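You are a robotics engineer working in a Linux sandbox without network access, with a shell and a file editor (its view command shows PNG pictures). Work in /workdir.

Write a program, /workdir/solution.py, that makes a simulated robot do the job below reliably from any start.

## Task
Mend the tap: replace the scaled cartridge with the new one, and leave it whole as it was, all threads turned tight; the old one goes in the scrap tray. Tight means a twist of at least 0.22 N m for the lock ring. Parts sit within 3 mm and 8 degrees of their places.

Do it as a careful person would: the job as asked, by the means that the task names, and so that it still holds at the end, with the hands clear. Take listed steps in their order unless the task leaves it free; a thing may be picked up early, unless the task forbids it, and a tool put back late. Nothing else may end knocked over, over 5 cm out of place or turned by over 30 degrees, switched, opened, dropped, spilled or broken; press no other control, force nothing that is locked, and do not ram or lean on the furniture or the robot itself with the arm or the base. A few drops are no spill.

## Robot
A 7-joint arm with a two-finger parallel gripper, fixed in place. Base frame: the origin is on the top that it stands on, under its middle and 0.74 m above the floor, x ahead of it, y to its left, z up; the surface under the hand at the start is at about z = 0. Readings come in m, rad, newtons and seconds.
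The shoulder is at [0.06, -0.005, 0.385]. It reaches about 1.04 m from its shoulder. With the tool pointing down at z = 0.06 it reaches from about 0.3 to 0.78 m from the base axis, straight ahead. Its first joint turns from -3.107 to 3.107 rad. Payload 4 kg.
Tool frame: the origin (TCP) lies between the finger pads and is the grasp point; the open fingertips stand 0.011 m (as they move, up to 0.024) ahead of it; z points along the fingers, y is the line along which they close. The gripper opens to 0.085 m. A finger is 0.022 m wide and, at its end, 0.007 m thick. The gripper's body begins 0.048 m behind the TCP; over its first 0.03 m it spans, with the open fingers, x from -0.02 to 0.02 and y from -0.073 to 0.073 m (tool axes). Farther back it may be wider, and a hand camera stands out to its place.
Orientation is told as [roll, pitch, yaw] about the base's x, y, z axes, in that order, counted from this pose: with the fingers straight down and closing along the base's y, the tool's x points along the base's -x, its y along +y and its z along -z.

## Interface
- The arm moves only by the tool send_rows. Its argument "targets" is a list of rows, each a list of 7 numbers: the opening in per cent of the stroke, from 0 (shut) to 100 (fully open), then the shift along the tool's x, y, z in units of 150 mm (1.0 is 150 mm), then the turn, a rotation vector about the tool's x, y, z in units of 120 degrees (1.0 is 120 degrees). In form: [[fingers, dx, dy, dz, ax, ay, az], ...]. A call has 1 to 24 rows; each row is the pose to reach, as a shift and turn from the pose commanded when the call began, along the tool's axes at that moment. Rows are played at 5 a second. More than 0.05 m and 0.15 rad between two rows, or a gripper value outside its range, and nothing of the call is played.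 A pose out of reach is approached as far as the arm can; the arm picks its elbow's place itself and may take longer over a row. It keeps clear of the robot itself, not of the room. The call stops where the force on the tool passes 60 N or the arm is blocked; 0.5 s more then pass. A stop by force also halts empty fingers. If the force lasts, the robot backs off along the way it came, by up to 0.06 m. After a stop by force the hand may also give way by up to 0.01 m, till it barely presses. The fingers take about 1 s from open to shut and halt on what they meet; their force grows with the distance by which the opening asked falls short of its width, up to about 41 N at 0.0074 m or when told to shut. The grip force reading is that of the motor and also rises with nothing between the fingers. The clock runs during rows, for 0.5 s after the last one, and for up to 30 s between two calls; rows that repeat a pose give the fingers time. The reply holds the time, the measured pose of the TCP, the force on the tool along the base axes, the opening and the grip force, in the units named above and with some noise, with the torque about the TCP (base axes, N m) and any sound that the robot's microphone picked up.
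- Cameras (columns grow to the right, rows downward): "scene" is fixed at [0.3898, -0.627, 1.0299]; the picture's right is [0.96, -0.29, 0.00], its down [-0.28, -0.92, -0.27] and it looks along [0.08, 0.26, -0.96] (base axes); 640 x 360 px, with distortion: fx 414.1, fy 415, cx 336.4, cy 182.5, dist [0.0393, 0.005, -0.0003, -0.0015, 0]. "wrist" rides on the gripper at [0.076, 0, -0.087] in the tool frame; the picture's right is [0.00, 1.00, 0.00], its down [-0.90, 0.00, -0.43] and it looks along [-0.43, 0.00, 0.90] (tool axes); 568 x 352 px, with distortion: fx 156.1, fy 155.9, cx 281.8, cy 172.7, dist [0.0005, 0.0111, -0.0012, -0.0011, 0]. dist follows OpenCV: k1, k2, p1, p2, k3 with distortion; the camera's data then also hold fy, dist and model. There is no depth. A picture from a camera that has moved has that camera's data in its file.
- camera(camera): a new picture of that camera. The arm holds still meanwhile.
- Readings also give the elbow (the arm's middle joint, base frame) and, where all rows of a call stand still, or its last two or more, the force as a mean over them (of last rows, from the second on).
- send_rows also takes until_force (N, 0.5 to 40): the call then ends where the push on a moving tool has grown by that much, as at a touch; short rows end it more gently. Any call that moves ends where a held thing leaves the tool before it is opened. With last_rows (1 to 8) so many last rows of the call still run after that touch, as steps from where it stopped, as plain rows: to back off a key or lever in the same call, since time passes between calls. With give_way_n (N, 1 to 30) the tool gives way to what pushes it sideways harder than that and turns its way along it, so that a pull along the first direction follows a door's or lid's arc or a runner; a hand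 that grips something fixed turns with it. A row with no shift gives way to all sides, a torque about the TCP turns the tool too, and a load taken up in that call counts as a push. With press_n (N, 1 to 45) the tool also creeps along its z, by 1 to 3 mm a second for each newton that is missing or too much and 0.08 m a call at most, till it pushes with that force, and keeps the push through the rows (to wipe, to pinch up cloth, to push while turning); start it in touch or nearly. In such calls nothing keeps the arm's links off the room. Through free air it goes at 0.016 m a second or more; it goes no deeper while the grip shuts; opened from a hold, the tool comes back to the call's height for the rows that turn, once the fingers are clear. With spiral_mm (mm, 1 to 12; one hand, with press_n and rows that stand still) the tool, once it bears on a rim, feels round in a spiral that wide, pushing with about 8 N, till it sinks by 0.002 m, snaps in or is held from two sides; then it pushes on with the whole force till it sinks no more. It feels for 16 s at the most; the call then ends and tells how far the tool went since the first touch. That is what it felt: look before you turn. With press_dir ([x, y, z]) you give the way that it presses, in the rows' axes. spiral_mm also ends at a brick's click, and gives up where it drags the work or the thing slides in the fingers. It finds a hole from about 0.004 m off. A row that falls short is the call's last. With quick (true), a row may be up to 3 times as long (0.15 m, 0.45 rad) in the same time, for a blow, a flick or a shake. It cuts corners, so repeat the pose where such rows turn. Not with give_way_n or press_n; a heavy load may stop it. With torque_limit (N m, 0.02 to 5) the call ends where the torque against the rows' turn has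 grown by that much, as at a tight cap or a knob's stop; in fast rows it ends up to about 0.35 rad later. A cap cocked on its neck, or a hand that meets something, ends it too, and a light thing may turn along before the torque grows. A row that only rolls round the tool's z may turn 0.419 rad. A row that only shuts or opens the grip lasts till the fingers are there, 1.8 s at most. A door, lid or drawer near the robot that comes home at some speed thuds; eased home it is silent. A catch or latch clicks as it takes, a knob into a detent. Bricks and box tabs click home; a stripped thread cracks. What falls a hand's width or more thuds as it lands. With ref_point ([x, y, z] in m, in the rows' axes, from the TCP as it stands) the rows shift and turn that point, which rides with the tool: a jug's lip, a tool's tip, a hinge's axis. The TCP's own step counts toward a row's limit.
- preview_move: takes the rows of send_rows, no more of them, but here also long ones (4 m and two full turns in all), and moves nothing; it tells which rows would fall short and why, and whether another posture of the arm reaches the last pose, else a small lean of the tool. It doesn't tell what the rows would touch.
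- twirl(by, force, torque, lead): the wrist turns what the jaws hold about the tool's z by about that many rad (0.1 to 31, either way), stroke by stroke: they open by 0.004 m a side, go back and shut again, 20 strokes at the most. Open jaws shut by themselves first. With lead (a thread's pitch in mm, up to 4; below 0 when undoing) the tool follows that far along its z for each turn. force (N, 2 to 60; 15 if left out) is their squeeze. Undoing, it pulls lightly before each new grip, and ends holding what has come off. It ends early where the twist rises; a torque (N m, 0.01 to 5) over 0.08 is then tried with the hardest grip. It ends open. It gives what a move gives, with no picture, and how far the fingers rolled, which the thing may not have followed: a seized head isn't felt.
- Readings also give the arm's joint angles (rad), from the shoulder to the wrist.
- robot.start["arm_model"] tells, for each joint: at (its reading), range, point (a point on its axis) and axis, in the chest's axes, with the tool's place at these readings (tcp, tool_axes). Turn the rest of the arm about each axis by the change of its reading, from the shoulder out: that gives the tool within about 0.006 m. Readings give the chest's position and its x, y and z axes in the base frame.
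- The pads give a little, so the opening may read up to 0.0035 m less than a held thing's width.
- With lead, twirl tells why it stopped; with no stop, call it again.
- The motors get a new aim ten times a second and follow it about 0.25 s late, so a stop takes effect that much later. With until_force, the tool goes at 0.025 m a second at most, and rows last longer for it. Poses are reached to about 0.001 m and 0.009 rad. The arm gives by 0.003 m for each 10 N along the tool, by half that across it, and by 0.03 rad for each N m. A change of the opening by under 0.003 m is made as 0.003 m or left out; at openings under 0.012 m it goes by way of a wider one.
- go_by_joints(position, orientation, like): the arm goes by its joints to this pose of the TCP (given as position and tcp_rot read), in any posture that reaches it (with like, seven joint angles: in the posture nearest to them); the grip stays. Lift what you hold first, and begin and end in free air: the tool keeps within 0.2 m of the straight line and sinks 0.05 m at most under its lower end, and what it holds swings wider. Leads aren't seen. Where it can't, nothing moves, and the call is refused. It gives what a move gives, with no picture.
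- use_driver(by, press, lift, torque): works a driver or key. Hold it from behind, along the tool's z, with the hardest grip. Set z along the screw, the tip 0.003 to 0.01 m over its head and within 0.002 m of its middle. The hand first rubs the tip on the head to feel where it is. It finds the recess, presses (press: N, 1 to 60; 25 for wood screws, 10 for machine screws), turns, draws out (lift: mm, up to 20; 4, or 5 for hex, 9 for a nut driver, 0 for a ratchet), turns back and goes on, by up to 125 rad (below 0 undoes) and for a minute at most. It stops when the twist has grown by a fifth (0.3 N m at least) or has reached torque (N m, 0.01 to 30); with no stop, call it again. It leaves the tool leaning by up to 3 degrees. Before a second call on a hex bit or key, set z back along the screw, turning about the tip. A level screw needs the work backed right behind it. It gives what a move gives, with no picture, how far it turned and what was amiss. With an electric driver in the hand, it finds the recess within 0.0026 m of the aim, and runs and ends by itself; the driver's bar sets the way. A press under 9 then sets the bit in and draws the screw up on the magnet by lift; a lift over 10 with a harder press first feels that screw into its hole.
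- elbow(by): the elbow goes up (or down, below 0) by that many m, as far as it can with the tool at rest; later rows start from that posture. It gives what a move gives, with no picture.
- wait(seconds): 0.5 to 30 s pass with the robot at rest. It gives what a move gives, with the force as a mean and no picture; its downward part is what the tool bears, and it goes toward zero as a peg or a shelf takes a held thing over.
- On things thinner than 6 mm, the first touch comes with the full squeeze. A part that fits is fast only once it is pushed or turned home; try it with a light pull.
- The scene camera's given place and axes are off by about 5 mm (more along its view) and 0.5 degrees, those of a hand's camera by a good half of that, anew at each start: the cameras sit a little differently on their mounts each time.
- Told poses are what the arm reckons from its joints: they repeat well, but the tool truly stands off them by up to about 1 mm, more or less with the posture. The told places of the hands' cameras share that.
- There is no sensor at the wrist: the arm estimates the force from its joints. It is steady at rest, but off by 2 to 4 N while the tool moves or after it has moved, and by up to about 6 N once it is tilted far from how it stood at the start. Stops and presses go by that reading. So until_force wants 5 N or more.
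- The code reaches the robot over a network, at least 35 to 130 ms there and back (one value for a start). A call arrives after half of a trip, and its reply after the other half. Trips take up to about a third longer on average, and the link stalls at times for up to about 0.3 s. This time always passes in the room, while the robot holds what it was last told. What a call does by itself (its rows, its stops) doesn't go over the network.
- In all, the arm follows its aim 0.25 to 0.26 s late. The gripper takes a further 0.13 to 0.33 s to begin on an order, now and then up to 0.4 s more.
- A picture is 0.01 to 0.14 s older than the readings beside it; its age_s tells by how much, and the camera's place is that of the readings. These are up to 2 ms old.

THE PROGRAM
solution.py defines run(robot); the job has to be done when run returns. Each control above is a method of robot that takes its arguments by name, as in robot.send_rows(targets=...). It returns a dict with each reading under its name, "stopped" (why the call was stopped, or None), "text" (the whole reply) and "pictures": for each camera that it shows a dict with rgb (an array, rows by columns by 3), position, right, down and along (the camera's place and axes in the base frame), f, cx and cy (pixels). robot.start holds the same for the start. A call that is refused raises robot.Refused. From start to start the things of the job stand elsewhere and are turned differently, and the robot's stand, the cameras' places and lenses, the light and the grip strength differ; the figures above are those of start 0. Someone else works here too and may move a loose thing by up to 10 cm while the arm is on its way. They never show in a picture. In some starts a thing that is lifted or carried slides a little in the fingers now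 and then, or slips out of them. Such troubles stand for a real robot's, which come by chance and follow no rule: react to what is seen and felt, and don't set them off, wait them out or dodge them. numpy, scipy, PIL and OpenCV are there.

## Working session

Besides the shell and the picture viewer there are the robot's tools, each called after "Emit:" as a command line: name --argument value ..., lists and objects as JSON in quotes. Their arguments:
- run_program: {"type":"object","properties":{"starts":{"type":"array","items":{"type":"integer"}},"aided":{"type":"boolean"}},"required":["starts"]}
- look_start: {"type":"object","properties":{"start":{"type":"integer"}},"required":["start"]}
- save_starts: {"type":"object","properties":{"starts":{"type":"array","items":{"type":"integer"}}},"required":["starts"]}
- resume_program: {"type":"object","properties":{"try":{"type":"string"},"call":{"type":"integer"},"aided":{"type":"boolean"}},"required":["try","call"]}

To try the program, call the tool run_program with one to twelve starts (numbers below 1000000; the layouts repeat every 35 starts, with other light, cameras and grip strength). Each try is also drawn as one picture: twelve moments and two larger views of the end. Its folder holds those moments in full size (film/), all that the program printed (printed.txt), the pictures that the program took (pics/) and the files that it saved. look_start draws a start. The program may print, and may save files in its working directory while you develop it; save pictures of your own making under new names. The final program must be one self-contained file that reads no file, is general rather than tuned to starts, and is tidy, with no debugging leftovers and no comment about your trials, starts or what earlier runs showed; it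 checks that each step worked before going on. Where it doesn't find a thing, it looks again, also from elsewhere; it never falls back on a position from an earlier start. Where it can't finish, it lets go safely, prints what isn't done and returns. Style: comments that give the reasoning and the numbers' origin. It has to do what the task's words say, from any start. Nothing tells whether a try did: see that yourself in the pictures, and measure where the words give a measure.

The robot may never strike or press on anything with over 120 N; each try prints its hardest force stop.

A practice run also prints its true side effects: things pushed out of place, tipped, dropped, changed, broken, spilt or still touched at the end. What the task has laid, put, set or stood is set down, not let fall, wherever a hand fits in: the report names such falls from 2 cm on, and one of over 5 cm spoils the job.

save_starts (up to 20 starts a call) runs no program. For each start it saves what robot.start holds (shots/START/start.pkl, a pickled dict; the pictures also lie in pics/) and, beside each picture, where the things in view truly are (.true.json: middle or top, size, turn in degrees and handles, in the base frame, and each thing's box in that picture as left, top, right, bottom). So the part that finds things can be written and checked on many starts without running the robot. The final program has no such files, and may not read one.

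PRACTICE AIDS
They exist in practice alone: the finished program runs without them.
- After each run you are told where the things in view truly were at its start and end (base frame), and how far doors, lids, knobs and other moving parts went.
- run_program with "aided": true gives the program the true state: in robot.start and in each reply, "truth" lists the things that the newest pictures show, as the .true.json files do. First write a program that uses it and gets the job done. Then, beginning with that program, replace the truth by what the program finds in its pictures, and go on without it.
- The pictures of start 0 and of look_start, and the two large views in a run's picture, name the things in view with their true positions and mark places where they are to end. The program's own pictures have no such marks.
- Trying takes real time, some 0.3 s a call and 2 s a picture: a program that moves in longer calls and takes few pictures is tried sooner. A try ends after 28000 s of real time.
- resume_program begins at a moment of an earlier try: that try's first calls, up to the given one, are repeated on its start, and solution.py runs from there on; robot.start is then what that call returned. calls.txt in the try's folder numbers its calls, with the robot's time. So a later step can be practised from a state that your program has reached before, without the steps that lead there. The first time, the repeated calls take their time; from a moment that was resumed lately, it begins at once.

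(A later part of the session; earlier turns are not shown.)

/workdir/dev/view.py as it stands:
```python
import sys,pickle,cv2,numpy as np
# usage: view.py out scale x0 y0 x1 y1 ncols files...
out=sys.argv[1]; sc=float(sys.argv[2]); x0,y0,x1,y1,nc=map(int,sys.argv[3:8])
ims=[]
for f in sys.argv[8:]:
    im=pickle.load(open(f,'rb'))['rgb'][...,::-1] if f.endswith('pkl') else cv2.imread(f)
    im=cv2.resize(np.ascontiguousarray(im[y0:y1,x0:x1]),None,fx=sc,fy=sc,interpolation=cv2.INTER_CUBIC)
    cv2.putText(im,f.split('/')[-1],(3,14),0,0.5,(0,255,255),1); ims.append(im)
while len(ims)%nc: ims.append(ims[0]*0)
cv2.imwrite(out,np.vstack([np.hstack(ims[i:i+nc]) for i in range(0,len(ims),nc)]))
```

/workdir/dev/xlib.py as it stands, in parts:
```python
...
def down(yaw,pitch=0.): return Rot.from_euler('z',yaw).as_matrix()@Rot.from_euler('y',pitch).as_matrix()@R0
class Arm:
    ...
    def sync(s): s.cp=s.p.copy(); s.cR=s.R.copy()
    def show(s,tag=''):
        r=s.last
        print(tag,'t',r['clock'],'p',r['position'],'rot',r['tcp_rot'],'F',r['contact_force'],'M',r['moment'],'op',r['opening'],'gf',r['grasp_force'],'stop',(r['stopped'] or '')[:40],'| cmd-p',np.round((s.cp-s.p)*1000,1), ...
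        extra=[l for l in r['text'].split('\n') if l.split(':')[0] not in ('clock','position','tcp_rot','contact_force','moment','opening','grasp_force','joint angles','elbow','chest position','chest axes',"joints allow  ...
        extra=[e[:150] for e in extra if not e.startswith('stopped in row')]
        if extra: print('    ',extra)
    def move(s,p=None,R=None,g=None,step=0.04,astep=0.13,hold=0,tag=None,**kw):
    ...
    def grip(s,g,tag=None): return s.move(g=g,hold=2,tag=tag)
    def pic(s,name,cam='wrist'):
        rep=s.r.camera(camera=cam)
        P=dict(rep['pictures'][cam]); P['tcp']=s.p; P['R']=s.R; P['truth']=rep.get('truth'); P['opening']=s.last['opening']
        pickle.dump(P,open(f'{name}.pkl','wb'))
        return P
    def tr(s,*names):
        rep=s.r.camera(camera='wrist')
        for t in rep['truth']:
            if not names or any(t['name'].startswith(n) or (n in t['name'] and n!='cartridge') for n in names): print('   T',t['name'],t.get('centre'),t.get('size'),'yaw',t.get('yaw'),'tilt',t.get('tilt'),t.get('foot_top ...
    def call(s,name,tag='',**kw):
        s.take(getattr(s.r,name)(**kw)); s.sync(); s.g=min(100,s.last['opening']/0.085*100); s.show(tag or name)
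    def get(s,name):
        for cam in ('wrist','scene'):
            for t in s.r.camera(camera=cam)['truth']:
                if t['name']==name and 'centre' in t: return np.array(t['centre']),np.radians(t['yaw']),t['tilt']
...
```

Emit:
resume_program --try "runs/012_start19" --call 127 --aided true

```text
start 19: the program ran to its end; ended at 287 s after 40 calls; force stops 0; side effects: mixer nut is still touched; picture: runs/014_start19/film.png
truly, at the start (base frame, m): mixer tap middle [0.241, -0.319, 0.083], turned -9.0 degrees; cartridge middle [0.465, -0.33, 0.043], turned -54.0 degrees; dome shroud middle [0.27, -0.323, 0.158], turned -9.0 degrees; tap lever middle [0.239, -0.318, 0.188], turned -9.0 degrees; scrap tray top [0.657, -0.312, 0.013], turned -1.0 degrees; mixer tap kit board middle [0.336, -0.324, 0.005], turned -1.0 degrees
truly, at the end (base frame, m): mixer tap middle [0.241, -0.319, 0.083], turned -9.0 degrees; cartridge middle [0.52, -0.363, 0.043], turned -33.0 degrees; lock ring middle [0.271, -0.323, 0.16], turned -111.0 degrees; dome shroud middle [0.421, -0.22, 0.022], turned -9.0 degrees; tap lever middle [0.453, -0.447, 0.024], turned 57.0 degrees; scaled cartridge middle [0.657, -0.313, 0.047], turned -9.0 degrees; scrap tray top [0.657, -0.312, 0.013], turned -1.0 degrees; mixer tap kit board middle [0.336, -0.324, 0.005], turned -1.0 degrees; mixer tap leaflet middle [0.393, -0.005, 0.133], turned -1.0 degrees; scrap tray middle [0.657, -0.312, 0.023], turned -1.0 degrees
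   T cartridge [0.465, -0.33, 0.043] [0.035, 0.038, 0.068] yaw -54.0 tilt 0 [0.009, 0.077]
   T cartridge [0.465, -0.33, 0.043] [0.035, 0.038, 0.068] yaw -54.0 tilt 0 [0.009, 0.077]
   T cartridge [0.466, -0.331, 0.043] [0.035, 0.038, 0.068] yaw -54.0 tilt 0 [0.009, 0.077]
   T cartridge [0.52, -0.363, 0.043] [0.035, 0.038, 0.068] yaw -33.0 tilt 0 [0.009, 0.077]
grip t 261.0 p [0.4748, -0.3324, 0.0819] rot [0.007, -0.005, 0.63] F [-0.4, -1.4, -1.3] M [0.15, -0.15, 0.02] op 0.0 gf 29.6 stop  | cmd-p [-0.6 -0.7  1.1] q7 -1.494
     ['mean force: [-0.42, -1.43, -1.3]']
   T cartridge [0.52, -0.363, 0.043] [0.035, 0.038, 0.068] yaw -33.0 tilt 0 [0.009, 0.077]
above t 265.5 p [0.2711, -0.3241, 0.2351] rot [0.002, -0.007, 1.417] F [0.8, 0.2, -0.3] M [-0.06, 0.16, 0.06] op 0.0 gf 29.3 stop  | cmd-p [-0.9  0.9  0.9] q7 -0.567
   T cartridge [0.52, -0.363, 0.043] [0.035, 0.038, 0.068] yaw -33.0 tilt 0 [0.009, 0.077]
in t 268.2 p [0.2708, -0.324, 0.1893] rot [0.002, -0.007, 1.417] F [0.0, -0.7, -0.9] M [0.06, 0.1, 0.07] op 0.0 gf 30.2 stop  | cmd-p [-0.6  0.8  0.7] q7 -0.529
   T cartridge [0.52, -0.363, 0.043] [0.035, 0.038, 0.068] yaw -33.0 tilt 0 [0.009, 0.077]
push t 269.4 p [0.271, -0.3239, 0.185] rot [0.002, -0.007, 1.415] F [-0.7, -2.1, -1.5] M [0.22, -0.07, 0.11] op 0.0 gf 30.1 stop  | cmd-p [-0.2 -0.1  0.3] q7 -0.525
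     ['mean force: [-0.63, -2.02, -1.5]']
   T cartridge [0.52, -0.363, 0.043] [0.035, 0.038, 0.068] yaw -33.0 tilt 0 [0.009, 0.077]
   T cartridge [0.52, -0.363, 0.043] [0.035, 0.038, 0.068] yaw -33.0 tilt 0 [0.009, 0.077]
   T lock ring [0.519, -0.24, 0.017] [0.047, 0.047, 0.015] yaw -111.0 tilt 0 [0.009, 0.024]
grip t 280.7 p [0.5196, -0.2398, 0.0321] rot [0.002, -0.007, 1.417] F [-0.5, -1.2, 1.3] M [0.26, 0.21, 0.16] op 0.0485 gf 36.3 stop  | cmd-p [-0.6 -0.2 -0.6] q7 -1.052
     ['mean force: [-0.4, -1.38, 0.35]']
   T lock ring [0.27, -0.323, 0.225] [0.047, 0.047, 0.015] yaw -111.0 tilt 0 [0.217, 0.232]
   T lock ring [0.27, -0.323, 0.174] [0.047, 0.047, 0.015] yaw -111.0 tilt 0 [0.167, 0.182]
on t 287.3 p [0.2706, -0.323, 0.1756] rot [0.002, -0.005, 1.417] F [-1.2, -1.5, -0.8] M [0.04, -0.16, 0.15] op 0.0485 gf 35.6 stop stopped in row 5: the force on the tool  | cmd-p [ -0.4  -0.2 -10.6] q7 -0.527
   T lock ring [0.271, -0.323, 0.16] [0.047, 0.047, 0.015] yaw -111.0 tilt 0 [0.152, 0.167]
```

```bash
cd /workdir; d=$(ls -d runs/* | tail -1); grep -v scaled $d/printed.txt | head -7 | cut -c1-200; tail -1 $d/calls.txt
```

```text
   T cartridge [0.465, -0.33, 0.043] [0.035, 0.038, 0.068] yaw -54.0 tilt 0 [0.009, 0.077]
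   T cartridge [0.465, -0.33, 0.043] [0.035, 0.038, 0.068] yaw -54.0 tilt 0 [0.009, 0.077]
   T cartridge [0.466, -0.331, 0.043] [0.035, 0.038, 0.068] yaw -54.0 tilt 0 [0.009, 0.077]
   T cartridge [0.52, -0.363, 0.043] [0.035, 0.038, 0.068] yaw -33.0 tilt 0 [0.009, 0.077]
grip t 261.0 p [0.4748, -0.3324, 0.0819] rot [0.007, -0.005, 0.63] F [-0.4, -1.4, -1.3] M [0.15, -0.15, 0.02] op 0.0 gf 29.6 stop  | cmd-p [-0.6 -0.7  1.1] q7 -1.494
     ['mean force: [-0.42, -1.43, -1.3]']
   T cartridge [0.52, -0.363, 0.043] [0.035, 0.038, 0.068] yaw -33.0 tilt 0 [0.009, 0.077]
167 287.3 s camera
```

```bash
cd /workdir; cat > dev/e9.py <<'E'
def run(robot):
    a=Arm(robot); rad=np.radians
    X,Y=0.2702,-0.3232
    a.move([X,Y+0.07,0.26])
    P=np.array([0.465,-0.33])
    a.move([*P,0.26],down(rad(36)))
    a.move([*P,0.11])
    for k in range(3):
        c,y,t=a.get('cartridge'); y+=np.pi/2;P=c[:2]+0.0015*np.array([np.cos(y),np.sin(y)])
        a.move([*P,0.11],down(y))
    a.move([*P,0.083]); a.tr('cartridge'); a.pic('c0'); a.grip(0,tag='grip'); a.tr('cartridge'); a.pic('c1')
    a.move([*P,0.25]); a.move([X,Y,0.25],down(rad(81))); a.move([X,Y,0.236],tag='above'); a.pic('c2'); a.tr('cartridge')
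    a.move([X,Y,0.19],until_force=6,step=0.005,tag='in'); a.tr('cartridge'); a.pic('c3')
    a.sync(); a.move(a.cp+[0,0,-0.004],tag='push',hold=2); a.tr('cartridge')
    a.move(a.cp+[0,0,0.004]); a.grip(100); a.tr('cartridge')
    a.move([X,Y,0.25]); 
    P=[0.519,-0.24]
    a.move([*P,0.25]); a.move([*P,0.08]); a.tr('ring'); a.move([*P,0.0315]); a.grip(0,tag='grip'); a.move([*P,0.24]); a.move([X,Y,0.24]); a.tr('ring')
    a.move([X,Y,0.19]); a.tr('ring')
    a.move([X,Y,0.165],until_force=6,step=0.005,tag='on'); a.tr('ring')
E
cat dev/xlib.py dev/e9.py > solution.py
```

```text
(no output)
```

Emit:
resume_program --try "runs/012_start19" --call 127 --aided true

```text
start 19: the program ran to its end; ended at 287 s after 41 calls; force stops 0; side effects: mixer nut is still touched; picture: runs/015_start19/film.png
truly, at the start (base frame, m): mixer tap middle [0.241, -0.319, 0.083], turned -9.0 degrees; cartridge middle [0.465, -0.33, 0.043], turned -54.0 degrees; dome shroud middle [0.27, -0.323, 0.158], turned -9.0 degrees; tap lever middle [0.239, -0.318, 0.188], turned -9.0 degrees; scrap tray top [0.657, -0.312, 0.013], turned -1.0 degrees; mixer tap kit board middle [0.336, -0.324, 0.005], turned -1.0 degrees
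truly, at the end (base frame, m): mixer tap middle [0.241, -0.319, 0.083], turned -9.0 degrees; cartridge middle [0.27, -0.325, 0.157], turned -9.0 degrees; lock ring middle [0.271, -0.323, 0.16], turned -111.0 degrees; dome shroud middle [0.421, -0.22, 0.022], turned -9.0 degrees; tap lever middle [0.453, -0.447, 0.024], turned 57.0 degrees; scaled cartridge middle [0.657, -0.313, 0.047], turned -9.0 degrees; scrap tray top [0.657, -0.312, 0.013], turned -1.0 degrees; mixer tap kit board middle [0.336, -0.324, 0.005], turned -1.0 degrees; mixer tap leaflet middle [0.393, -0.005, 0.133], turned -1.0 degrees; scrap tray middle [0.657, -0.312, 0.023], turned -1.0 degrees
   T cartridge [0.52, -0.363, 0.043] [0.035, 0.038, 0.068] yaw -33.0 tilt 0 [0.009, 0.077]
grip t 262.6 p [0.5222, -0.3614, 0.0844] rot [0.003, -0.009, 0.999] F [-0.9, 0.2, 1.6] M [0.03, -0.04, 0.06] op 0.0092 gf 37.3 stop  | cmd-p [-1.4 -0.3 -1.4] q7 -1.253
     ['mean force: [-1.54, 0.03, 0.8]']
   T cartridge [0.521, -0.363, 0.043] [0.035, 0.038, 0.068] yaw -33.0 tilt 0 [0.009, 0.077]
above t 267.0 p [0.2706, -0.3241, 0.2352] rot [-0.002, -0.007, 1.419] F [-1.6, -0.5, -2.1] M [0.01, -0.23, 0.11] op 0.0092 gf 36.9 stop  | cmd-p [-0.4  0.9  0.8] q7 -0.571
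   T cartridge [0.27, -0.327, 0.194] [0.035, 0.038, 0.068] yaw -9.0 tilt 0 [0.16, 0.228]
in t 268.3 p [0.2707, -0.3234, 0.2302] rot [0.0, -0.008, 1.419] F [-1.0, 0.5, -0.2] M [0.06, 0.03, 0.0] op 0.0092 gf 36.5 stop stopped in row 3: the force on the tool  | cmd-p [ -0.5   0.2 -40.2] q7 -0.567
   T cartridge [0.27, -0.326, 0.189] [0.035, 0.038, 0.068] yaw -9.0 tilt 0 [0.155, 0.223]
push t 269.5 p [0.2707, -0.3237, 0.2256] rot [0.002, -0.012, 1.419] F [-1.3, 1.1, -1.8] M [0.23, 0.08, 0.09] op 0.0089 gf 37.3 stop  | cmd-p [0.  0.3 0.6] q7 -0.564
     ['mean force: [-1.24, 1.11, -0.64]']
   T cartridge [0.27, -0.326, 0.184] [0.035, 0.038, 0.068] yaw -9.0 tilt 0 [0.15, 0.218]
   T cartridge [0.27, -0.325, 0.157] [0.035, 0.038, 0.068] yaw -9.0 tilt 0 [0.123, 0.191]
   T lock ring [0.519, -0.24, 0.017] [0.047, 0.047, 0.015] yaw -111.0 tilt 0 [0.009, 0.024]
grip t 280.5 p [0.5192, -0.2407, 0.0306] rot [0.0, -0.007, 1.417] F [-0.5, -1.5, -1.2] M [0.19, 0.0, 0.21] op 0.0485 gf 36.4 stop  | cmd-p [-0.2  0.7  0.9] q7 -1.035
     ['mean force: [-0.63, -1.29, -1.18]']
   T lock ring [0.271, -0.323, 0.226] [0.047, 0.047, 0.015] yaw -111.0 tilt 0 [0.218, 0.233]
   T lock ring [0.271, -0.323, 0.176] [0.047, 0.047, 0.015] yaw -111.0 tilt 0 [0.168, 0.183]
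on t 287.1 p [0.2704, -0.3238, 0.1741] rot [0.0, -0.007, 1.417] F [-0.6, -1.4, 0.4] M [0.07, -0.02, 0.06] op 0.0485 gf 36.5 stop stopped in row 5: the force on the tool  | cmd-p [-0.2  0.6 -9.1] q7 -0.508
   T lock ring [0.271, -0.323, 0.16] [0.047, 0.047, 0.015] yaw -111.0 tilt 0 [0.152, 0.167]
```

```bash
cd /workdir; cat > dev/e10.py <<'E'
def run(robot):
    a=Arm(robot); rad=np.radians; a.g=0
    X,Y=0.2702,-0.3232
    z=0.1735; yaw0=2.4
    a.move([X,Y,z],hold=2,tag='press')
    # first stroke
    yaw=1.417
    for st in range(8):
        span=yaw+0.8
        z-=0.0015*span/6.283
        a.move([X,Y,z],down(yaw-span/2),astep=0.14,torque_limit=0.3)
        if not a.last['stopped']: a.move([X,Y,z],down(-0.8),astep=0.14,torque_limit=0.3)
        a.show('turn'); a.tr('ring')
        if a.last['stopped']: break
        a.grip(68); a.move(R=down(0.8)); a.move(R=down(yaw0)); a.grip(0); yaw=yaw0
    a.call('wait',seconds=2)
E
cat dev/xlib.py dev/e10.py > solution.py
```

```text
(no output)
```

Emit:
resume_program --try "runs/015_start19" --call 167 --aided true

```text
start 19: the program ran to its end; ended at 388 s after 46 calls; force stops 0; side effects: mixer nut is still touched; picture: runs/016_start19/film.png
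truly, at the start (base frame, m): mixer tap middle [0.241, -0.319, 0.083], turned -9.0 degrees; cartridge middle [0.465, -0.33, 0.043], turned -54.0 degrees; dome shroud middle [0.27, -0.323, 0.158], turned -9.0 degrees; tap lever middle [0.239, -0.318, 0.188], turned -9.0 degrees; scrap tray top [0.657, -0.312, 0.013], turned -1.0 degrees; mixer tap kit board middle [0.336, -0.324, 0.005], turned -1.0 degrees
truly, at the end (base frame, m): mixer tap middle [0.241, -0.319, 0.083], turned -9.0 degrees; cartridge middle [0.27, -0.325, 0.157], turned -9.0 degrees; lock ring middle [0.271, -0.323, 0.155], turned -126.0 degrees; dome shroud middle [0.421, -0.22, 0.022], turned -9.0 degrees; tap lever middle [0.453, -0.447, 0.024], turned 57.0 degrees; scaled cartridge middle [0.657, -0.313, 0.047], turned -9.0 degrees; scrap tray top [0.657, -0.312, 0.013], turned -1.0 degrees; mixer tap kit board middle [0.336, -0.324, 0.005], turned -1.0 degrees; mixer tap leaflet middle [0.393, -0.005, 0.133], turned -1.0 degrees; scrap tray middle [0.657, -0.312, 0.023], turned -1.0 degrees
press t 288.2 p [0.2704, -0.3239, 0.1744] rot [0.002, -0.007, 1.417] F [0.7, -2.9, 2.5] M [0.11, 0.01, 0.07] op 0.0485 gf 36.6 stop  | cmd-p [-0.2  0.7 -0.9] q7 -0.51
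     ['mean force: [0.49, -2.63, 2.26]']
turn t 292.5 p [0.27, -0.3229, 0.1738] rot [0.002, 0.0, -0.799] F [-0.1, -2.2, 2.8] M [0.12, 0.1, 0.17] op 0.0485 gf 35.7 stop  | cmd-p [ 0.2 -0.3 -0.8] q7 -2.211
   T lock ring [0.271, -0.323, 0.159] [0.047, 0.047, 0.015] yaw 122.0 tilt 0 [0.152, 0.167]
turn t 308.8 p [0.2708, -0.3236, 0.1727] rot [0.002, -0.001, -0.798] F [1.7, -4.1, 1.0] M [0.16, -0.03, 0.05] op 0.0485 gf 36.3 stop  | cmd-p [-0.6  0.4 -0.5] q7 -2.206
   T lock ring [0.271, -0.323, 0.159] [0.047, 0.047, 0.015] yaw -62.0 tilt 0 [0.151, 0.166]
turn t 324.3 p [0.2703, -0.3232, 0.1719] rot [0.004, 0.003, -0.799] F [-0.6, -1.1, 0.9] M [0.26, -0.15, 0.15] op 0.0485 gf 36.1 stop  | cmd-p [-0.1  0.  -0.5] q7 -2.204
   T lock ring [0.271, -0.323, 0.158] [0.047, 0.047, 0.015] yaw 115.0 tilt 0 [0.15, 0.165]
turn t 340.2 p [0.2705, -0.3235, 0.1708] rot [0.0, -0.001, -0.799] F [-0.8, -2.1, -0.5] M [0.35, -0.44, 0.03] op 0.0481 gf 35.4 stop  | cmd-p [-0.3  0.3 -0.1] q7 -2.196
   T lock ring [0.271, -0.323, 0.157] [0.047, 0.047, 0.015] yaw -69.0 tilt 0 [0.15, 0.165]
turn t 357.1 p [0.2706, -0.3234, 0.1694] rot [0.0, -0.003, -0.798] F [2.4, 0.1, -1.0] M [-0.35, 0.68, 0.05] op 0.0474 gf 34.8 stop  | cmd-p [-0.4  0.2  0.5] q7 -2.19
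   T lock ring [0.271, -0.323, 0.156] [0.047, 0.047, 0.015] yaw 106.0 tilt 0 [0.149, 0.164]
turn t 373.1 p [0.2705, -0.3234, 0.1687] rot [0.0, 0.0, -0.803] F [0.8, 1.6, -1.2] M [-0.47, 0.15, 0.07] op 0.0474 gf 35.5 stop  | cmd-p [-0.3  0.2  0.5] q7 -2.182
   T lock ring [0.271, -0.323, 0.156] [0.047, 0.047, 0.015] yaw -77.0 tilt 0 [0.148, 0.163]
turn t 385.0 p [0.2704, -0.3237, 0.169] rot [-0.004, 0.002, 1.468] F [0.6, -2.5, -0.8] M [0.19, -0.54, 0.08] op 0.0466 gf 34.4 stop stopped in row 8: the torque grew by the | cmd-p [0. 0. 0.] q7 -0.426
   T lock ring [0.271, -0.323, 0.155] [0.047, 0.047, 0.015] yaw -126.0 tilt 0 [0.148, 0.163]
wait t 387.7 p [0.2704, -0.3236, 0.1687] rot [-0.002, 0.002, 1.48] F [-0.7, -1.2, 1.1] M [0.38, 0.43, -0.34] op 0.0466 gf 34.3 stop  | cmd-p [0. 0. 0.] q7 -0.419
     ['mean force: [0.92, -1.49, -0.42]']
```

```bash
cd /workdir; tail -8 runs/016_start19/calls.txt | tr '\n' ';'; cat > dev/e11.py <<'E'
def run(robot):
    a=Arm(robot); rad=np.radians; a.g=0
    X,Y=0.2702,-0.3232; z=0.1687
    def mz(n=6):
        return np.mean([robot.wait(seconds=0.5)['moment'][2] for i in range(n)])
    print('zero',mz())
    a.move([X,Y,z],down(1.7),tag='near')
    y=1.7
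    for k in range(40):
        y-=0.02; a.move(R=down(y)); m=mz(); print(round(y,2),a.last['tcp_rot'][2],round(m,2),a.last['text'].count('heard'),end=' | ')
        if m>0.45: break
    print(); a.tr('ring')
    for k in range(16):
        y+=0.02; a.move(R=down(y)); m=mz(); print(round(y,2),a.last['tcp_rot'][2],round(m,2),end=' | ')
    a.tr('ring')
E
cat dev/xlib.py dev/e11.py > solution.py
```

```text
206 373.2 s camera;207 374.8 s send_rows;208 377.9 s send_rows;209 381.1 s send_rows;210 382.8 s send_rows;211 385.0 s send_rows;212 385.1 s camera;213 387.7 s wait;
```

Emit:
resume_program --try "runs/016_start19" --call 210 --aided true

```text
start 19: the program ran to its end; ended at 611 s after 226 calls; force stops 0; side effects: mixer nut is still touched; picture: runs/017_start19/film.png
truly, at the start (base frame, m): mixer tap middle [0.241, -0.319, 0.083], turned -9.0 degrees; cartridge middle [0.465, -0.33, 0.043], turned -54.0 degrees; dome shroud middle [0.27, -0.323, 0.158], turned -9.0 degrees; tap lever middle [0.239, -0.318, 0.188], turned -9.0 degrees; scrap tray top [0.657, -0.312, 0.013], turned -1.0 degrees; mixer tap kit board middle [0.336, -0.324, 0.005], turned -1.0 degrees
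truly, at the end (base frame, m): mixer tap middle [0.241, -0.319, 0.083], turned -9.0 degrees; cartridge middle [0.27, -0.325, 0.157], turned -9.0 degrees; lock ring middle [0.27, -0.324, 0.155], turned -112.0 degrees; dome shroud middle [0.421, -0.22, 0.022], turned -9.0 degrees; tap lever middle [0.453, -0.447, 0.024], turned 57.0 degrees; scaled cartridge middle [0.656, -0.313, 0.047], turned -9.0 degrees; scrap tray top [0.656, -0.312, 0.013], turned -1.0 degrees; mixer tap kit board middle [0.336, -0.324, 0.005], turned -1.0 degrees; mixer tap leaflet middle [0.393, -0.005, 0.133], turned -1.0 degrees; scrap tray middle [0.656, -0.312, 0.023], turned -1.0 degrees
zero 0.051666666666666666
near t 390.9 p [0.2704, -0.3235, 0.1688] rot [-0.002, 0.0, 1.7] F [3.6, -2.1, -2.1] M [-0.27, 0.41, 0.07] op 0.0474 gf 34.2 stop  | cmd-p [-0.2  0.3 -0.1] q7 -0.257
1.68 1.681 0.05 0 | 1.66 1.662 0.18 0 | 1.64 1.644 -0.06 0 | 1.62 1.622 0.1 0 | 1.6 1.601 0.1 0 | 1.58 1.581 0.12 0 | 1.56 1.564 0.08 0 | 1.54 1.541 0.12 0 | 1.52 1.524 0.05 0 | 1.5 1.506 0.13 0 | 1.48 1.485 0.16 0 | 1.46 1.468 0.03 0 | 1.44 1.45 0.18 0 | 1.42 1.43 0.15 0 | 1.4 1.414 0.52 0 | 
   T lock ring [0.27, -0.324, 0.155] [0.047, 0.047, 0.015] yaw -129.0 tilt 0 [0.148, 0.163]
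1.42 1.408 0.1 | 1.44 1.426 0.09 | 1.46 1.45 0.05 | 1.48 1.471 0.18 | 1.5 1.492 0.03 | 1.52 1.515 0.06 | 1.54 1.536 0.28 | 1.56 1.56 0.07 | 1.58 1.578 0.05 | 1.6 1.599 0.08 | 1.62 1.618 0.18 | 1.64 1.635 0.17 | 1.66 1.661 0.12 | 1.68 1.681 0.15 | 1.7 1.7 0.09 | 1.72 1.717 0.04 |    T lock ring [0.27, -0.324, 0.155] [0.047, 0.047, 0.015] yaw -112.0 tilt 0 [0.148, 0.163]
```

```bash
cd /workdir; cat > dev/e11.py <<'E'
def run(robot):
    a=Arm(robot); rad=np.radians; a.g=0
    X,Y=0.2702,-0.3232; z=0.1687
    a.move([X,Y,z],down(1.7),tag='near')
    y=1.7
    for k in range(30):
        y-=0.02; a.move(R=down(y)); m=[a.last['moment'][2]]; r=[a.last['tcp_rot'][2]]
        a.move(); m+=[a.last['moment'][2]]; r+=[a.last['tcp_rot'][2]]
        print(round(y,2),np.round((np.array(r)-y)*1000),m,a.last['opening'],[l for l in a.last['text'].split('\n') if 'heard' in l] or '',end=' | ')
        if k%5==4: print(); a.tr('ring')
E
cat dev/xlib.py dev/e11.py > solution.py
```

```text
(no output)
```

Emit:
resume_program --try "runs/016_start19" --call 210 --aided true

```text
start 19: the program ran to its end; ended at 432 s after 67 calls; force stops 0; side effects: mixer nut is still touched; picture: runs/018_start19/film.png
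truly, at the start (base frame, m): mixer tap middle [0.241, -0.319, 0.083], turned -9.0 degrees; cartridge middle [0.465, -0.33, 0.043], turned -54.0 degrees; dome shroud middle [0.27, -0.323, 0.158], turned -9.0 degrees; tap lever middle [0.239, -0.318, 0.188], turned -9.0 degrees; scrap tray top [0.657, -0.312, 0.013], turned -1.0 degrees; mixer tap kit board middle [0.336, -0.324, 0.005], turned -1.0 degrees
truly, at the end (base frame, m): mixer tap middle [0.241, -0.319, 0.083], turned -10.0 degrees; cartridge middle [0.27, -0.325, 0.157], turned -9.0 degrees; lock ring middle [0.27, -0.324, 0.155], turned -134.0 degrees; dome shroud middle [0.421, -0.22, 0.022], turned -9.0 degrees; tap lever middle [0.453, -0.447, 0.024], turned 57.0 degrees; scaled cartridge middle [0.656, -0.313, 0.047], turned -9.0 degrees; scrap tray top [0.656, -0.312, 0.013], turned -1.0 degrees; mixer tap kit board middle [0.336, -0.324, 0.005], turned -1.0 degrees; mixer tap leaflet middle [0.393, -0.005, 0.133], turned -1.0 degrees; scrap tray middle [0.656, -0.312, 0.023], turned -1.0 degrees
near t 384.6 p [0.2705, -0.3224, 0.1689] rot [0.002, 0.004, 1.702] F [0.1, -0.8, 1.6] M [0.0, 0.17, 0.02] op 0.0474 gf 34.7 stop  | cmd-p [-0.3 -0.8 -0.2] q7 -0.262
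1.68 [2. 4.] [0.07, 0.0] 0.0474  | 1.66 [3. 3.] [0.12, 0.03] 0.0474  | 1.64 [6. 1.] [0.08, -0.07] 0.0466  | 1.62 [3. 3.] [0.24, 0.26] 0.0466  | 1.6 [4. 2.] [0.16, 0.16] 0.0466  | 
   T lock ring [0.271, -0.323, 0.155] [0.047, 0.047, 0.015] yaw -118.0 tilt 0 [0.148, 0.163]
1.58 [ 7. -1.] [0.16, 0.17] 0.0466  | 1.56 [4. 4.] [-0.09, -0.01] 0.0466  | 1.54 [5. 1.] [0.44, 0.28] 0.0466  | 1.52 [4. 0.] [0.3, -0.23] 0.0466  | 1.5 [4. 3.] [0.26, -0.37] 0.0466  | 
   T lock ring [0.27, -0.324, 0.155] [0.047, 0.047, 0.015] yaw -124.0 tilt 0 [0.148, 0.163]
1.48 [7. 3.] [0.1, 0.07] 0.0466  | 1.46 [9. 5.] [0.3, -0.17] 0.0466  | 1.44 [12.  9.] [0.18, 0.61] 0.0466  | 1.42 [13.  8.] [0.49, -0.14] 0.0466  | 1.4 [14.  8.] [0.65, 0.03] 0.0474  | 
   T lock ring [0.27, -0.324, 0.155] [0.047, 0.047, 0.015] yaw -129.0 tilt 0 [0.148, 0.163]
1.38 [13. 10.] [-0.03, -0.11] 0.0474  | 1.36 [17. 12.] [0.22, 0.17] 0.0474  | 1.34 [20. 13.] [0.42, 0.62] 0.0474  | 1.32 [20. 15.] [0.86, 0.65] 0.0474  | 1.3 [16. 13.] [0.58, 0.73] 0.0474  | 
   T lock ring [0.27, -0.324, 0.155] [0.047, 0.047, 0.015] yaw -132.0 tilt 0 [0.148, 0.163]
1.28 [22. 15.] [0.91, 0.46] 0.0477  | 1.26 [23. 16.] [0.71, 0.72] 0.0477  | 1.24 [25. 19.] [0.91, 0.85] 0.0477  | 1.22 [23. 14.] [0.92, 0.48] 0.0481  | 1.2 [22. 13.] [0.83, 0.48] 0.0481  | 
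   T lock ring [0.27, -0.324, 0.155] [0.047, 0.047, 0.015] yaw -134.0 tilt 0 [0.148, 0.163]
1.18 [21. 15.] [0.8, 0.75] 0.0481  | 1.16 [11.  8.] [0.37, 0.29] 0.0485  | 1.14 [19. 12.] [0.58, 0.35] 0.0485  | 1.12 [21. 13.] [0.8, 0.75] 0.0485  | 1.1 [21. 12.] [0.73, 0.58] 0.0485  | 
   T lock ring [0.27, -0.324, 0.155] [0.047, 0.047, 0.015] yaw -134.0 tilt 0 [0.148, 0.163]
```

```bash
cd /workdir; cat > dev/e12.py <<'E'
def run(robot):
    a=Arm(robot); rad=np.radians; a.g=0
    X,Y=0.2702,-0.3234
    a.grip(100); a.move([X,Y,0.26],down(1.0))
    P=[0.4205,-0.2203]
    a.move([*P,0.26]); a.move([*P,0.07]); a.tr('shroud'); a.move([*P,0.0325]); a.grip(0); a.move([*P,0.24]); a.move([X,Y,0.24]); a.move([X,Y,0.19],step=0.01); a.tr('shroud')
    a.move([X,Y,0.16],until_force=6,step=0.005,tag='on'); a.tr('shroud'); a.sync()
    for k in range(5):
        a.move(a.cp+[0,0,-0.0015],hold=2,tag='push'); a.tr('shroud')
    a.move(a.cp+[0,0,0.005]); a.grip(100); a.tr('shroud'); a.move([X,Y,0.26])
    P=[0.4700,-0.4195]
    a.move([*P,0.26]); a.move([*P,0.07],down(1.0)); a.tr('lever'); a.move([*P,0.034]); a.grip(0); a.move([*P,0.25]); a.move([X,Y,0.25],down(rad(-9.4))); a.move([X,Y,0.225],step=0.01); a.tr('lever')
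    a.move([X,Y,0.19],until_force=6,step=0.005,tag='on'); a.tr('lever'); a.sync()
    for k in range(6):
        a.move(a.cp+[0,0,-0.0015],hold=2,tag='push'); a.tr('lever')
    a.move(a.cp+[0,0,0.005]); a.grip(100); a.tr('lever'); a.move([X,Y,0.3])
E
cat dev/xlib.py dev/e12.py > solution.py
```

```text
(no output)
```

Emit:
resume_program --try "runs/018_start19" --call 244 --aided true

```text
start 19: the program ran to its end; ended at 460 s after 54 calls; force stops 0; side effects: none; picture: runs/019_start19/film.png
truly, at the start (base frame, m): mixer tap middle [0.241, -0.319, 0.083], turned -9.0 degrees; cartridge middle [0.465, -0.33, 0.043], turned -54.0 degrees; dome shroud middle [0.27, -0.323, 0.158], turned -9.0 degrees; tap lever middle [0.239, -0.318, 0.188], turned -9.0 degrees; scrap tray top [0.657, -0.312, 0.013], turned -1.0 degrees; mixer tap kit board middle [0.336, -0.324, 0.005], turned -1.0 degrees
truly, at the end (base frame, m): mixer tap middle [0.241, -0.319, 0.083], turned -9.0 degrees; dome shroud middle [0.27, -0.324, 0.16], turned -9.0 degrees; tap lever middle [0.239, -0.318, 0.188], turned -10.0 degrees; scaled cartridge middle [0.656, -0.313, 0.047], turned -9.0 degrees; scrap tray top [0.657, -0.312, 0.013], turned -1.0 degrees; mixer tap kit board middle [0.336, -0.324, 0.005], turned -1.0 degrees; mixer tap leaflet middle [0.393, -0.005, 0.133], turned -1.0 degrees
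54, 0.185]
   T dome shroud [0.271, -0.323, 0.164] [0.055, 0.055, 0.026] yaw -12.0 tilt 9 [0.145, 0.183]
   T tap lever [0.453, -0.447, 0.024] [0.111, 0.047, 0.029] yaw 57.0 tilt 0 [0.009, 0.038]
   T tap lever [0.239, -0.319, 0.213] [0.111, 0.047, 0.029] yaw -10.0 tilt 0 [0.199, 0.228]
on t 447.9 p [0.269, -0.3237, 0.2004] rot [0.002, -0.002, -0.168] F [-0.1, 0.0, 0.4] M [-0.01, 0.08, 0.28] op 0.0466 gf 36.2 stop stopped in row 8: the force on the tool  | cmd-p [  1.2   0.3 -10.4] q7 -1.782
   T tap lever [0.239, -0.319, 0.189] [0.111, 0.047, 0.029] yaw -10.0 tilt 0 [0.174, 0.204]
push t 449.1 p [0.269, -0.3237, 0.2003] rot [0.003, -0.002, -0.168] F [-1.3, 1.4, 2.9] M [0.03, 0.08, 0.28] op 0.0466 gf 36.3 stop  | cmd-p [ 0.   0.  -1.4] q7 -1.782
     ['mean force: [-1.33, 1.39, 2.88]']
   T tap lever [0.239, -0.319, 0.189] [0.111, 0.047, 0.029] yaw -10.0 tilt 0 [0.174, 0.204]
push t 450.3 p [0.2691, -0.3238, 0.2002] rot [0.003, -0.002, -0.168] F [-2.0, 2.5, 7.8] M [0.04, 0.08, 0.29] op 0.0466 gf 36.5 stop  | cmd-p [-0.1  0.1 -2.8] q7 -1.782
     ['mean force: [-2.11, 2.52, 7.7]']
   T tap lever [0.239, -0.319, 0.189] [0.111, 0.047, 0.029] yaw -10.0 tilt 0 [0.174, 0.203]
push t 451.5 p [0.2691, -0.3238, 0.2002] rot [0.003, -0.004, -0.168] F [-2.5, 3.1, 10.2] M [0.08, 0.08, 0.29] op 0.0466 gf 36.3 stop  | cmd-p [-0.1  0.1 -4.3] q7 -1.78
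     ['mean force: [-2.46, 3.03, 10.19]']
   T tap lever [0.239, -0.319, 0.189] [0.111, 0.047, 0.029] yaw -10.0 tilt 0 [0.174, 0.203]
push t 452.8 p [0.2691, -0.3238, 0.2001] rot [0.003, -0.004, -0.168] F [-3.2, 4.1, 15.0] M [0.08, 0.1, 0.31] op 0.0466 gf 37.0 stop  | cmd-p [-0.1  0.1 -5.7] q7 -1.778
     ['mean force: [-3.2, 4.07, 14.83]']
   T tap lever [0.239, -0.319, 0.189] [0.111, 0.047, 0.029] yaw -10.0 tilt 0 [0.174, 0.203]
push t 454.0 p [0.2691, -0.3239, 0.2] rot [0.003, -0.005, -0.168] F [-3.5, 4.6, 17.6] M [0.1, 0.09, 0.3] op 0.0466 gf 36.3 stop  | cmd-p [-0.1  0.2 -7.1] q7 -1.778
     ['mean force: [-3.61, 4.64, 17.52]']
   T tap lever [0.239, -0.319, 0.189] [0.111, 0.047, 0.029] yaw -10.0 tilt 0 [0.174, 0.203]
push t 455.2 p [0.2686, -0.3237, 0.1991] rot [0.002, -0.007, -0.169] F [-2.7, 3.0, 14.9] M [0.04, 0.16, 0.32] op 0.0466 gf 36.3 stop  | cmd-p [ 0.4  0.  -7.7] q7 -1.775
     ['mean force: [-2.91, 3.75, 19.04]', 'heard: snap']
   T tap lever [0.239, -0.318, 0.188] [0.111, 0.047, 0.029] yaw -10.0 tilt 0 [0.173, 0.202]
   T tap lever [0.239, -0.318, 0.188] [0.111, 0.047, 0.029] yaw -10.0 tilt 0 [0.173, 0.202]
```

```bash
cd /workdir; d=$(ls -d runs/* | tail -1); cat $d/printed.txt | sed -e 's/rot \[[^]]*\]//; s/M \[[^]]*\]//; s/\[0.0[0-9]*, 0.0[0-9]*, 0.02[0-9]*\]//; s/\[0.111.*029\]//' | head -24 | cut -c1-160
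```

```text
   T dome shroud [0.421, -0.22, 0.022]  yaw -9.0 tilt 0 [0.009, 0.036]
   T dome shroud [0.271, -0.322, 0.18]  yaw -10.0 tilt 0 [0.166, 0.193]
on t 423.6 p [0.2705, -0.3227, 0.1862]  F [-1.2, -0.5, -0.4]  op 0.0548 gf 36.2 stop stopped in row 3: the force on the tool  | cmd-p [ -0.3  -0.7 -26.2] q7 -0.
   T dome shroud [0.271, -0.322, 0.176]  yaw -10.0 tilt 1 [0.162, 0.19]
push t 424.8 p [0.2706, -0.3228, 0.1861]  F [-1.1, -0.2, 2.1]  op 0.0548 gf 36.5 stop  | cmd-p [-0.1  0.1 -1.4] q7 -0.841
     ['mean force: [-1.26, -0.13, 1.93]']
   T dome shroud [0.271, -0.322, 0.176]  yaw -10.0 tilt 1 [0.162, 0.19]
push t 426.0 p [0.2707, -0.3229, 0.186]  F [-1.7, 0.9, 6.7]  op 0.0548 gf 36.0 stop  | cmd-p [-0.2  0.2 -2.8] q7 -0.845
     ['mean force: [-1.58, 1.14, 6.73]']
   T dome shroud [0.272, -0.322, 0.176]  yaw -10.0 tilt 1 [0.162, 0.19]
push t 427.2 p [0.2708, -0.323, 0.1857]  F [-1.5, 1.3, 8.7]  op 0.0548 gf 36.2 stop  | cmd-p [-0.3  0.3 -4. ] q7 -0.846
     ['mean force: [-1.63, 1.56, 8.51]']
   T dome shroud [0.272, -0.322, 0.175]  yaw -10.0 tilt 2 [0.161, 0.19]
push t 428.4 p [0.2699, -0.3238, 0.18]  F [-2.3, -3.0, -1.7]  op 0.0548 gf 36.1 stop  | cmd-p [0.6 1.1 0.2] q7 -0.833
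     ['mean force: [-1.61, -0.53, 2.93]']
   T dome shroud [0.271, -0.322, 0.17]  yaw -10.0 tilt 4 [0.155, 0.186]
push t 429.6 p [0.2701, -0.3242, 0.1795]  F [-2.4, -3.0, 0.1]  op 0.0548 gf 36.0 stop  | cmd-p [ 0.4  1.5 -0.8] q7 -0.833
     ['mean force: [-2.57, -3.03, 0.03]']
   T dome shroud [0.271, -0.322, 0.169]  yaw -10.0 tilt 4 [0.154, 0.185]
   T dome shroud [0.271, -0.323, 0.164]  yaw -12.0 tilt 9 [0.145, 0.183]
   T tap lever [0.453, -0.447, 0.024]  yaw 57.0 tilt 0 [0.009, 0.038]
   T tap lever [0.239, -0.319, 0.213]  yaw -10.0 tilt 0 [0.199, 0.228]
on t 447.9 p [0.269, -0.3237, 0.2004]  F [-0.1, 0.0, 0.4]  op 0.0466 gf 36.2 stop stopped in row 8: the force on the tool  | cmd-p [  1.2   0.3 -10.4] q7 -1.782
   T tap lever [0.239, -0.319, 0.189]  yaw -10.0 tilt 0 [0.174, 0.204]
```

```bash
cd /workdir
cat > dev/e13.py <<'E'
def run(robot):
    a=Arm(robot); rad=np.radians
    rng=np.random.default_rng(0)
    for t in range(6):
        P=np.array([0.35,-0.35,0.3])+rng.uniform(-.04,.04,3); R=down(rng.uniform(1,3))
        a.sync(); a.move(P,R); out=[]
        for k in range(6):
            e=P-a.p; w=Rot.from_matrix(R@a.R.T).as_rotvec()
            out.append(f"{np.linalg.norm(e[:2])*1e3:.1f}/{e[2]*1e3:.1f}/{np.linalg.norm(w[:2])*1e3:.0f}")
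            g=[1,0.6,0][t%3]
            a.move(a.cp+g*e,Rot.from_rotvec(g*w).as_matrix()@a.cR)
        print(g,out)
    print(a.last['joint angles'],a.last['elbow'])
    a.call('elbow',by=0.2); print(a.last['joint angles'],a.last['elbow'])
    r=robot.preview_move(targets=[[100,2,0,0,0,0,0],[100,5,0,0,0,0,0]]); print({k:v for k,v in r.items() if k!='truth'})
    r=robot.preview_move(targets=[[100,.2,0,0,0,0,0]]); print(r['text'])
E
cat dev/xlib.py dev/e13.py > solution.py; python3 - <<'E'
import pickle,numpy as np
for s in (0,1,7,9,21,23,28,31):
    d=pickle.load(open(f'/workdir/shots/{s}/start.pkl','rb')); m=d['arm_model']; p=d['position']; az=np.arctan2(p[1],p[0]-0.06)
    w=d['pictures']['wrist']
    print(s,m['point'][0],d['chest position'],d['joint angles'],round(az,2),w['rgb'].shape,w['f'],w['cx'],w['cy'],w['dist'],w['model'],np.round(w['position']-p,4),w['along'],d['pictures']['scene']['rgb'].shape,d['pictures']['scene']['model'])
E
```

```text
0 [0.06, 0.0, -0.1283] [0.0002, 0.0002, 0.3849] [-0.035, 0.321, 0.627, 1.593, -0.194, 1.29, -2.45] -0.49 (352, 568, 3) 156.1 281.8 172.7 [ 0.0005  0.0111 -0.0012 -0.0011  0.    ] radial [-0.076   0.0006  0.0863] [ 0.4304 -0.002  -0.9026] (360, 640, 3) radial
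1 [0.06, 0.0, -0.1283] [0.0002, 0.0, 0.3849] [-1.503, 0.358, 0.066, 1.443, -0.024, 1.34, -1.571] -1.54 (352, 568, 3) 156.1 281.8 172.7 [ 0.0005  0.0111 -0.0012 -0.0011  0.    ] radial [-0.0767 -0.0004  0.0865] [ 0.4323 -0.0031 -0.9017] (360, 640, 3) radial
7 [0.06, 0.0, -0.1283] [-0.0001, 0.0002, 0.3847] [0.005, 0.513, -0.686, 1.232, 0.318, 1.501, 2.492] 0.4 (352, 568, 3) 156.1 281.8 172.7 [ 0.0005  0.0111 -0.0012 -0.0011  0.    ] radial [-0.077   0.001   0.0861] [ 4.294e-01  2.000e-04 -9.031e-01] (360, 640, 3) radial
9 [0.06, 0.0, -0.1283] [0.0001, 0.0001, 0.3848] [-0.609, 0.421, -1.119, 1.543, 0.38, 1.419, 2.606] 0.15 (352, 568, 3) 156.1 281.8 172.7 [ 0.0005  0.0111 -0.0012 -0.0011  0.    ] radial [-0.0753  0.0002  0.0866] [ 4.286e-01  3.000e-04 -9.035e-01] (360, 640, 3) radial
21 [0.06, 0.0, -0.1283] [0.0, -0.0, 0.3848] [0.737, 0.295, -0.091, 1.473, 0.028, 1.374, 2.311] 0.81 (352, 568, 3) 156.1 281.8 172.7 [ 0.0005  0.0111 -0.0012 -0.0011  0.    ] radial [-0.0764 -0.0011  0.0862] [ 4.295e-01 -8.000e-04 -9.031e-01] (360, 640, 3) radial
23 [0.06, 0.0, -0.1283] [0.0, 0.0002, 0.3847] [0.276, 0.288, 0.89, 1.578, -0.229, 1.384, -2.505] -0.38 (352, 568, 3) 156.1 281.8 172.7 [ 0.0005  0.0111 -0.0012 -0.0011  0.    ] radial [-0.0771 -0.0007  0.0865] [ 0.4306  0.0017 -0.9025] (360, 640, 3) radial
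28 [0.06, 0.0, -0.1283] [-0.0, -0.0001, 0.3849] [1.667, 0.361, 0.072, 1.391, -0.026, 1.388, 1.545] 1.62 (352, 568, 3) 156.1 281.8 172.7 [ 0.0005  0.0111 -0.0012 -0.0011  0.    ] radial [-0.0753  0.0008  0.0866] [ 4.283e-01  6.000e-04 -9.036e-01] (360, 640, 3) radial
31 [0.06, 0.0, -0.1283] [-0.0, -0.0, 0.3848] [-0.754, 0.691, -1.319, 1.536, 0.674, 1.438, 2.541] -0.02 (352, 568, 3) 156.1 281.8 172.7 [ 0.0005  0.0111 -0.0012 -0.0011  0.    ] radial [-0.0769  0.001   0.0866] [ 0.4314  0.0017 -0.9021] (360, 640, 3) radial
```

Emit:
run_program --starts '[19]'

```text
start 19: the program ran to its end; ended at 40 s after 45 calls; force stops 0; side effects: none; picture: runs/020_start19/film.png
truly, at the start (base frame, m): mixer tap middle [0.241, -0.319, 0.083], turned -9.0 degrees; cartridge middle [0.465, -0.33, 0.043], turned -54.0 degrees; dome shroud middle [0.27, -0.323, 0.158], turned -9.0 degrees; tap lever middle [0.239, -0.318, 0.188], turned -9.0 degrees; scrap tray top [0.657, -0.312, 0.013], turned -1.0 degrees; mixer tap kit board middle [0.336, -0.324, 0.005], turned -1.0 degrees
truly, at the end (base frame, m): mixer tap middle [0.241, -0.319, 0.083], turned -9.0 degrees; cartridge middle [0.465, -0.33, 0.043], turned -54.0 degrees; dome shroud middle [0.27, -0.323, 0.158], turned -9.0 degrees; tap lever middle [0.239, -0.318, 0.188], turned -9.0 degrees; scrap tray top [0.657, -0.312, 0.013], turned -1.0 degrees; mixer tap kit board middle [0.336, -0.324, 0.005], turned -1.0 degrees; mixer tap leaflet middle [0.393, -0.005, 0.133], turned -1.0 degrees
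1 ['0.9/0.2/5', '0.7/0.3/6', '0.1/-0.6/7', '0.6/-0.2/3', '0.8/0.2/7', '0.3/0.1/3']
0.6 ['0.5/-0.1/7', '0.5/-0.5/5', '0.4/-0.1/5', '0.2/0.1/8', '0.1/-0.1/8', '0.0/-0.2/5']
0 ['0.8/0.5/4', '0.5/0.3/4', '0.6/0.4/4', '0.6/0.3/4', '0.6/0.3/4', '0.6/0.3/4']
1 ['0.3/0.4/4', '0.4/-0.8/5', '0.4/-0.4/2', '0.5/0.7/6', '0.3/-0.1/2', '1.0/0.1/2']
0.6 ['0.3/-0.5/6', '0.3/-0.4/5', '0.4/0.6/6', '0.5/-0.3/3', '0.5/-0.4/2', '0.7/0.8/3']
0 ['1.1/0.0/6', '1.3/0.3/5', '1.3/0.3/5', '1.3/0.3/5', '1.3/0.3/5', '1.3/0.3/5']
[-1.316, 0.478, -0.482, 1.609, 0.236, 1.11, -0.075] [0.1017, -0.1861, 0.76]
elbow t 40.0 p [0.3114, -0.3795, 0.3133] rot [-0.003, 0.005, 2.291] F [-0.2, -0.2, -1.9] M [-0.23, 0.01, -0.06] op 0.0851 gf 0.0 stop  | cmd-p [0. 0. 0.] q7 0.003
     ['out of reach, approached as far as the arm can: row 1']
[-1.208, 0.452, -0.318, 1.613, 0.148, 1.096, 0.003] [0.119, -0.1722, 0.7641]
{'stopped': None, 'text': 'would fall short: row 1, 2 (row 1: joint 4 at its end (1 is at the shoulder); short by 0.056 m and 0.0 rad; no clear posture reaches the last pose from here)', 'would fall short': 'row 1, 2 (row 1: joint 4 at its end (1 is at the shoulder); short by 0.056 m and 0.0 rad; no clear posture reaches the last pose from here)', 'pictures': {}}
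every row is in reach
```

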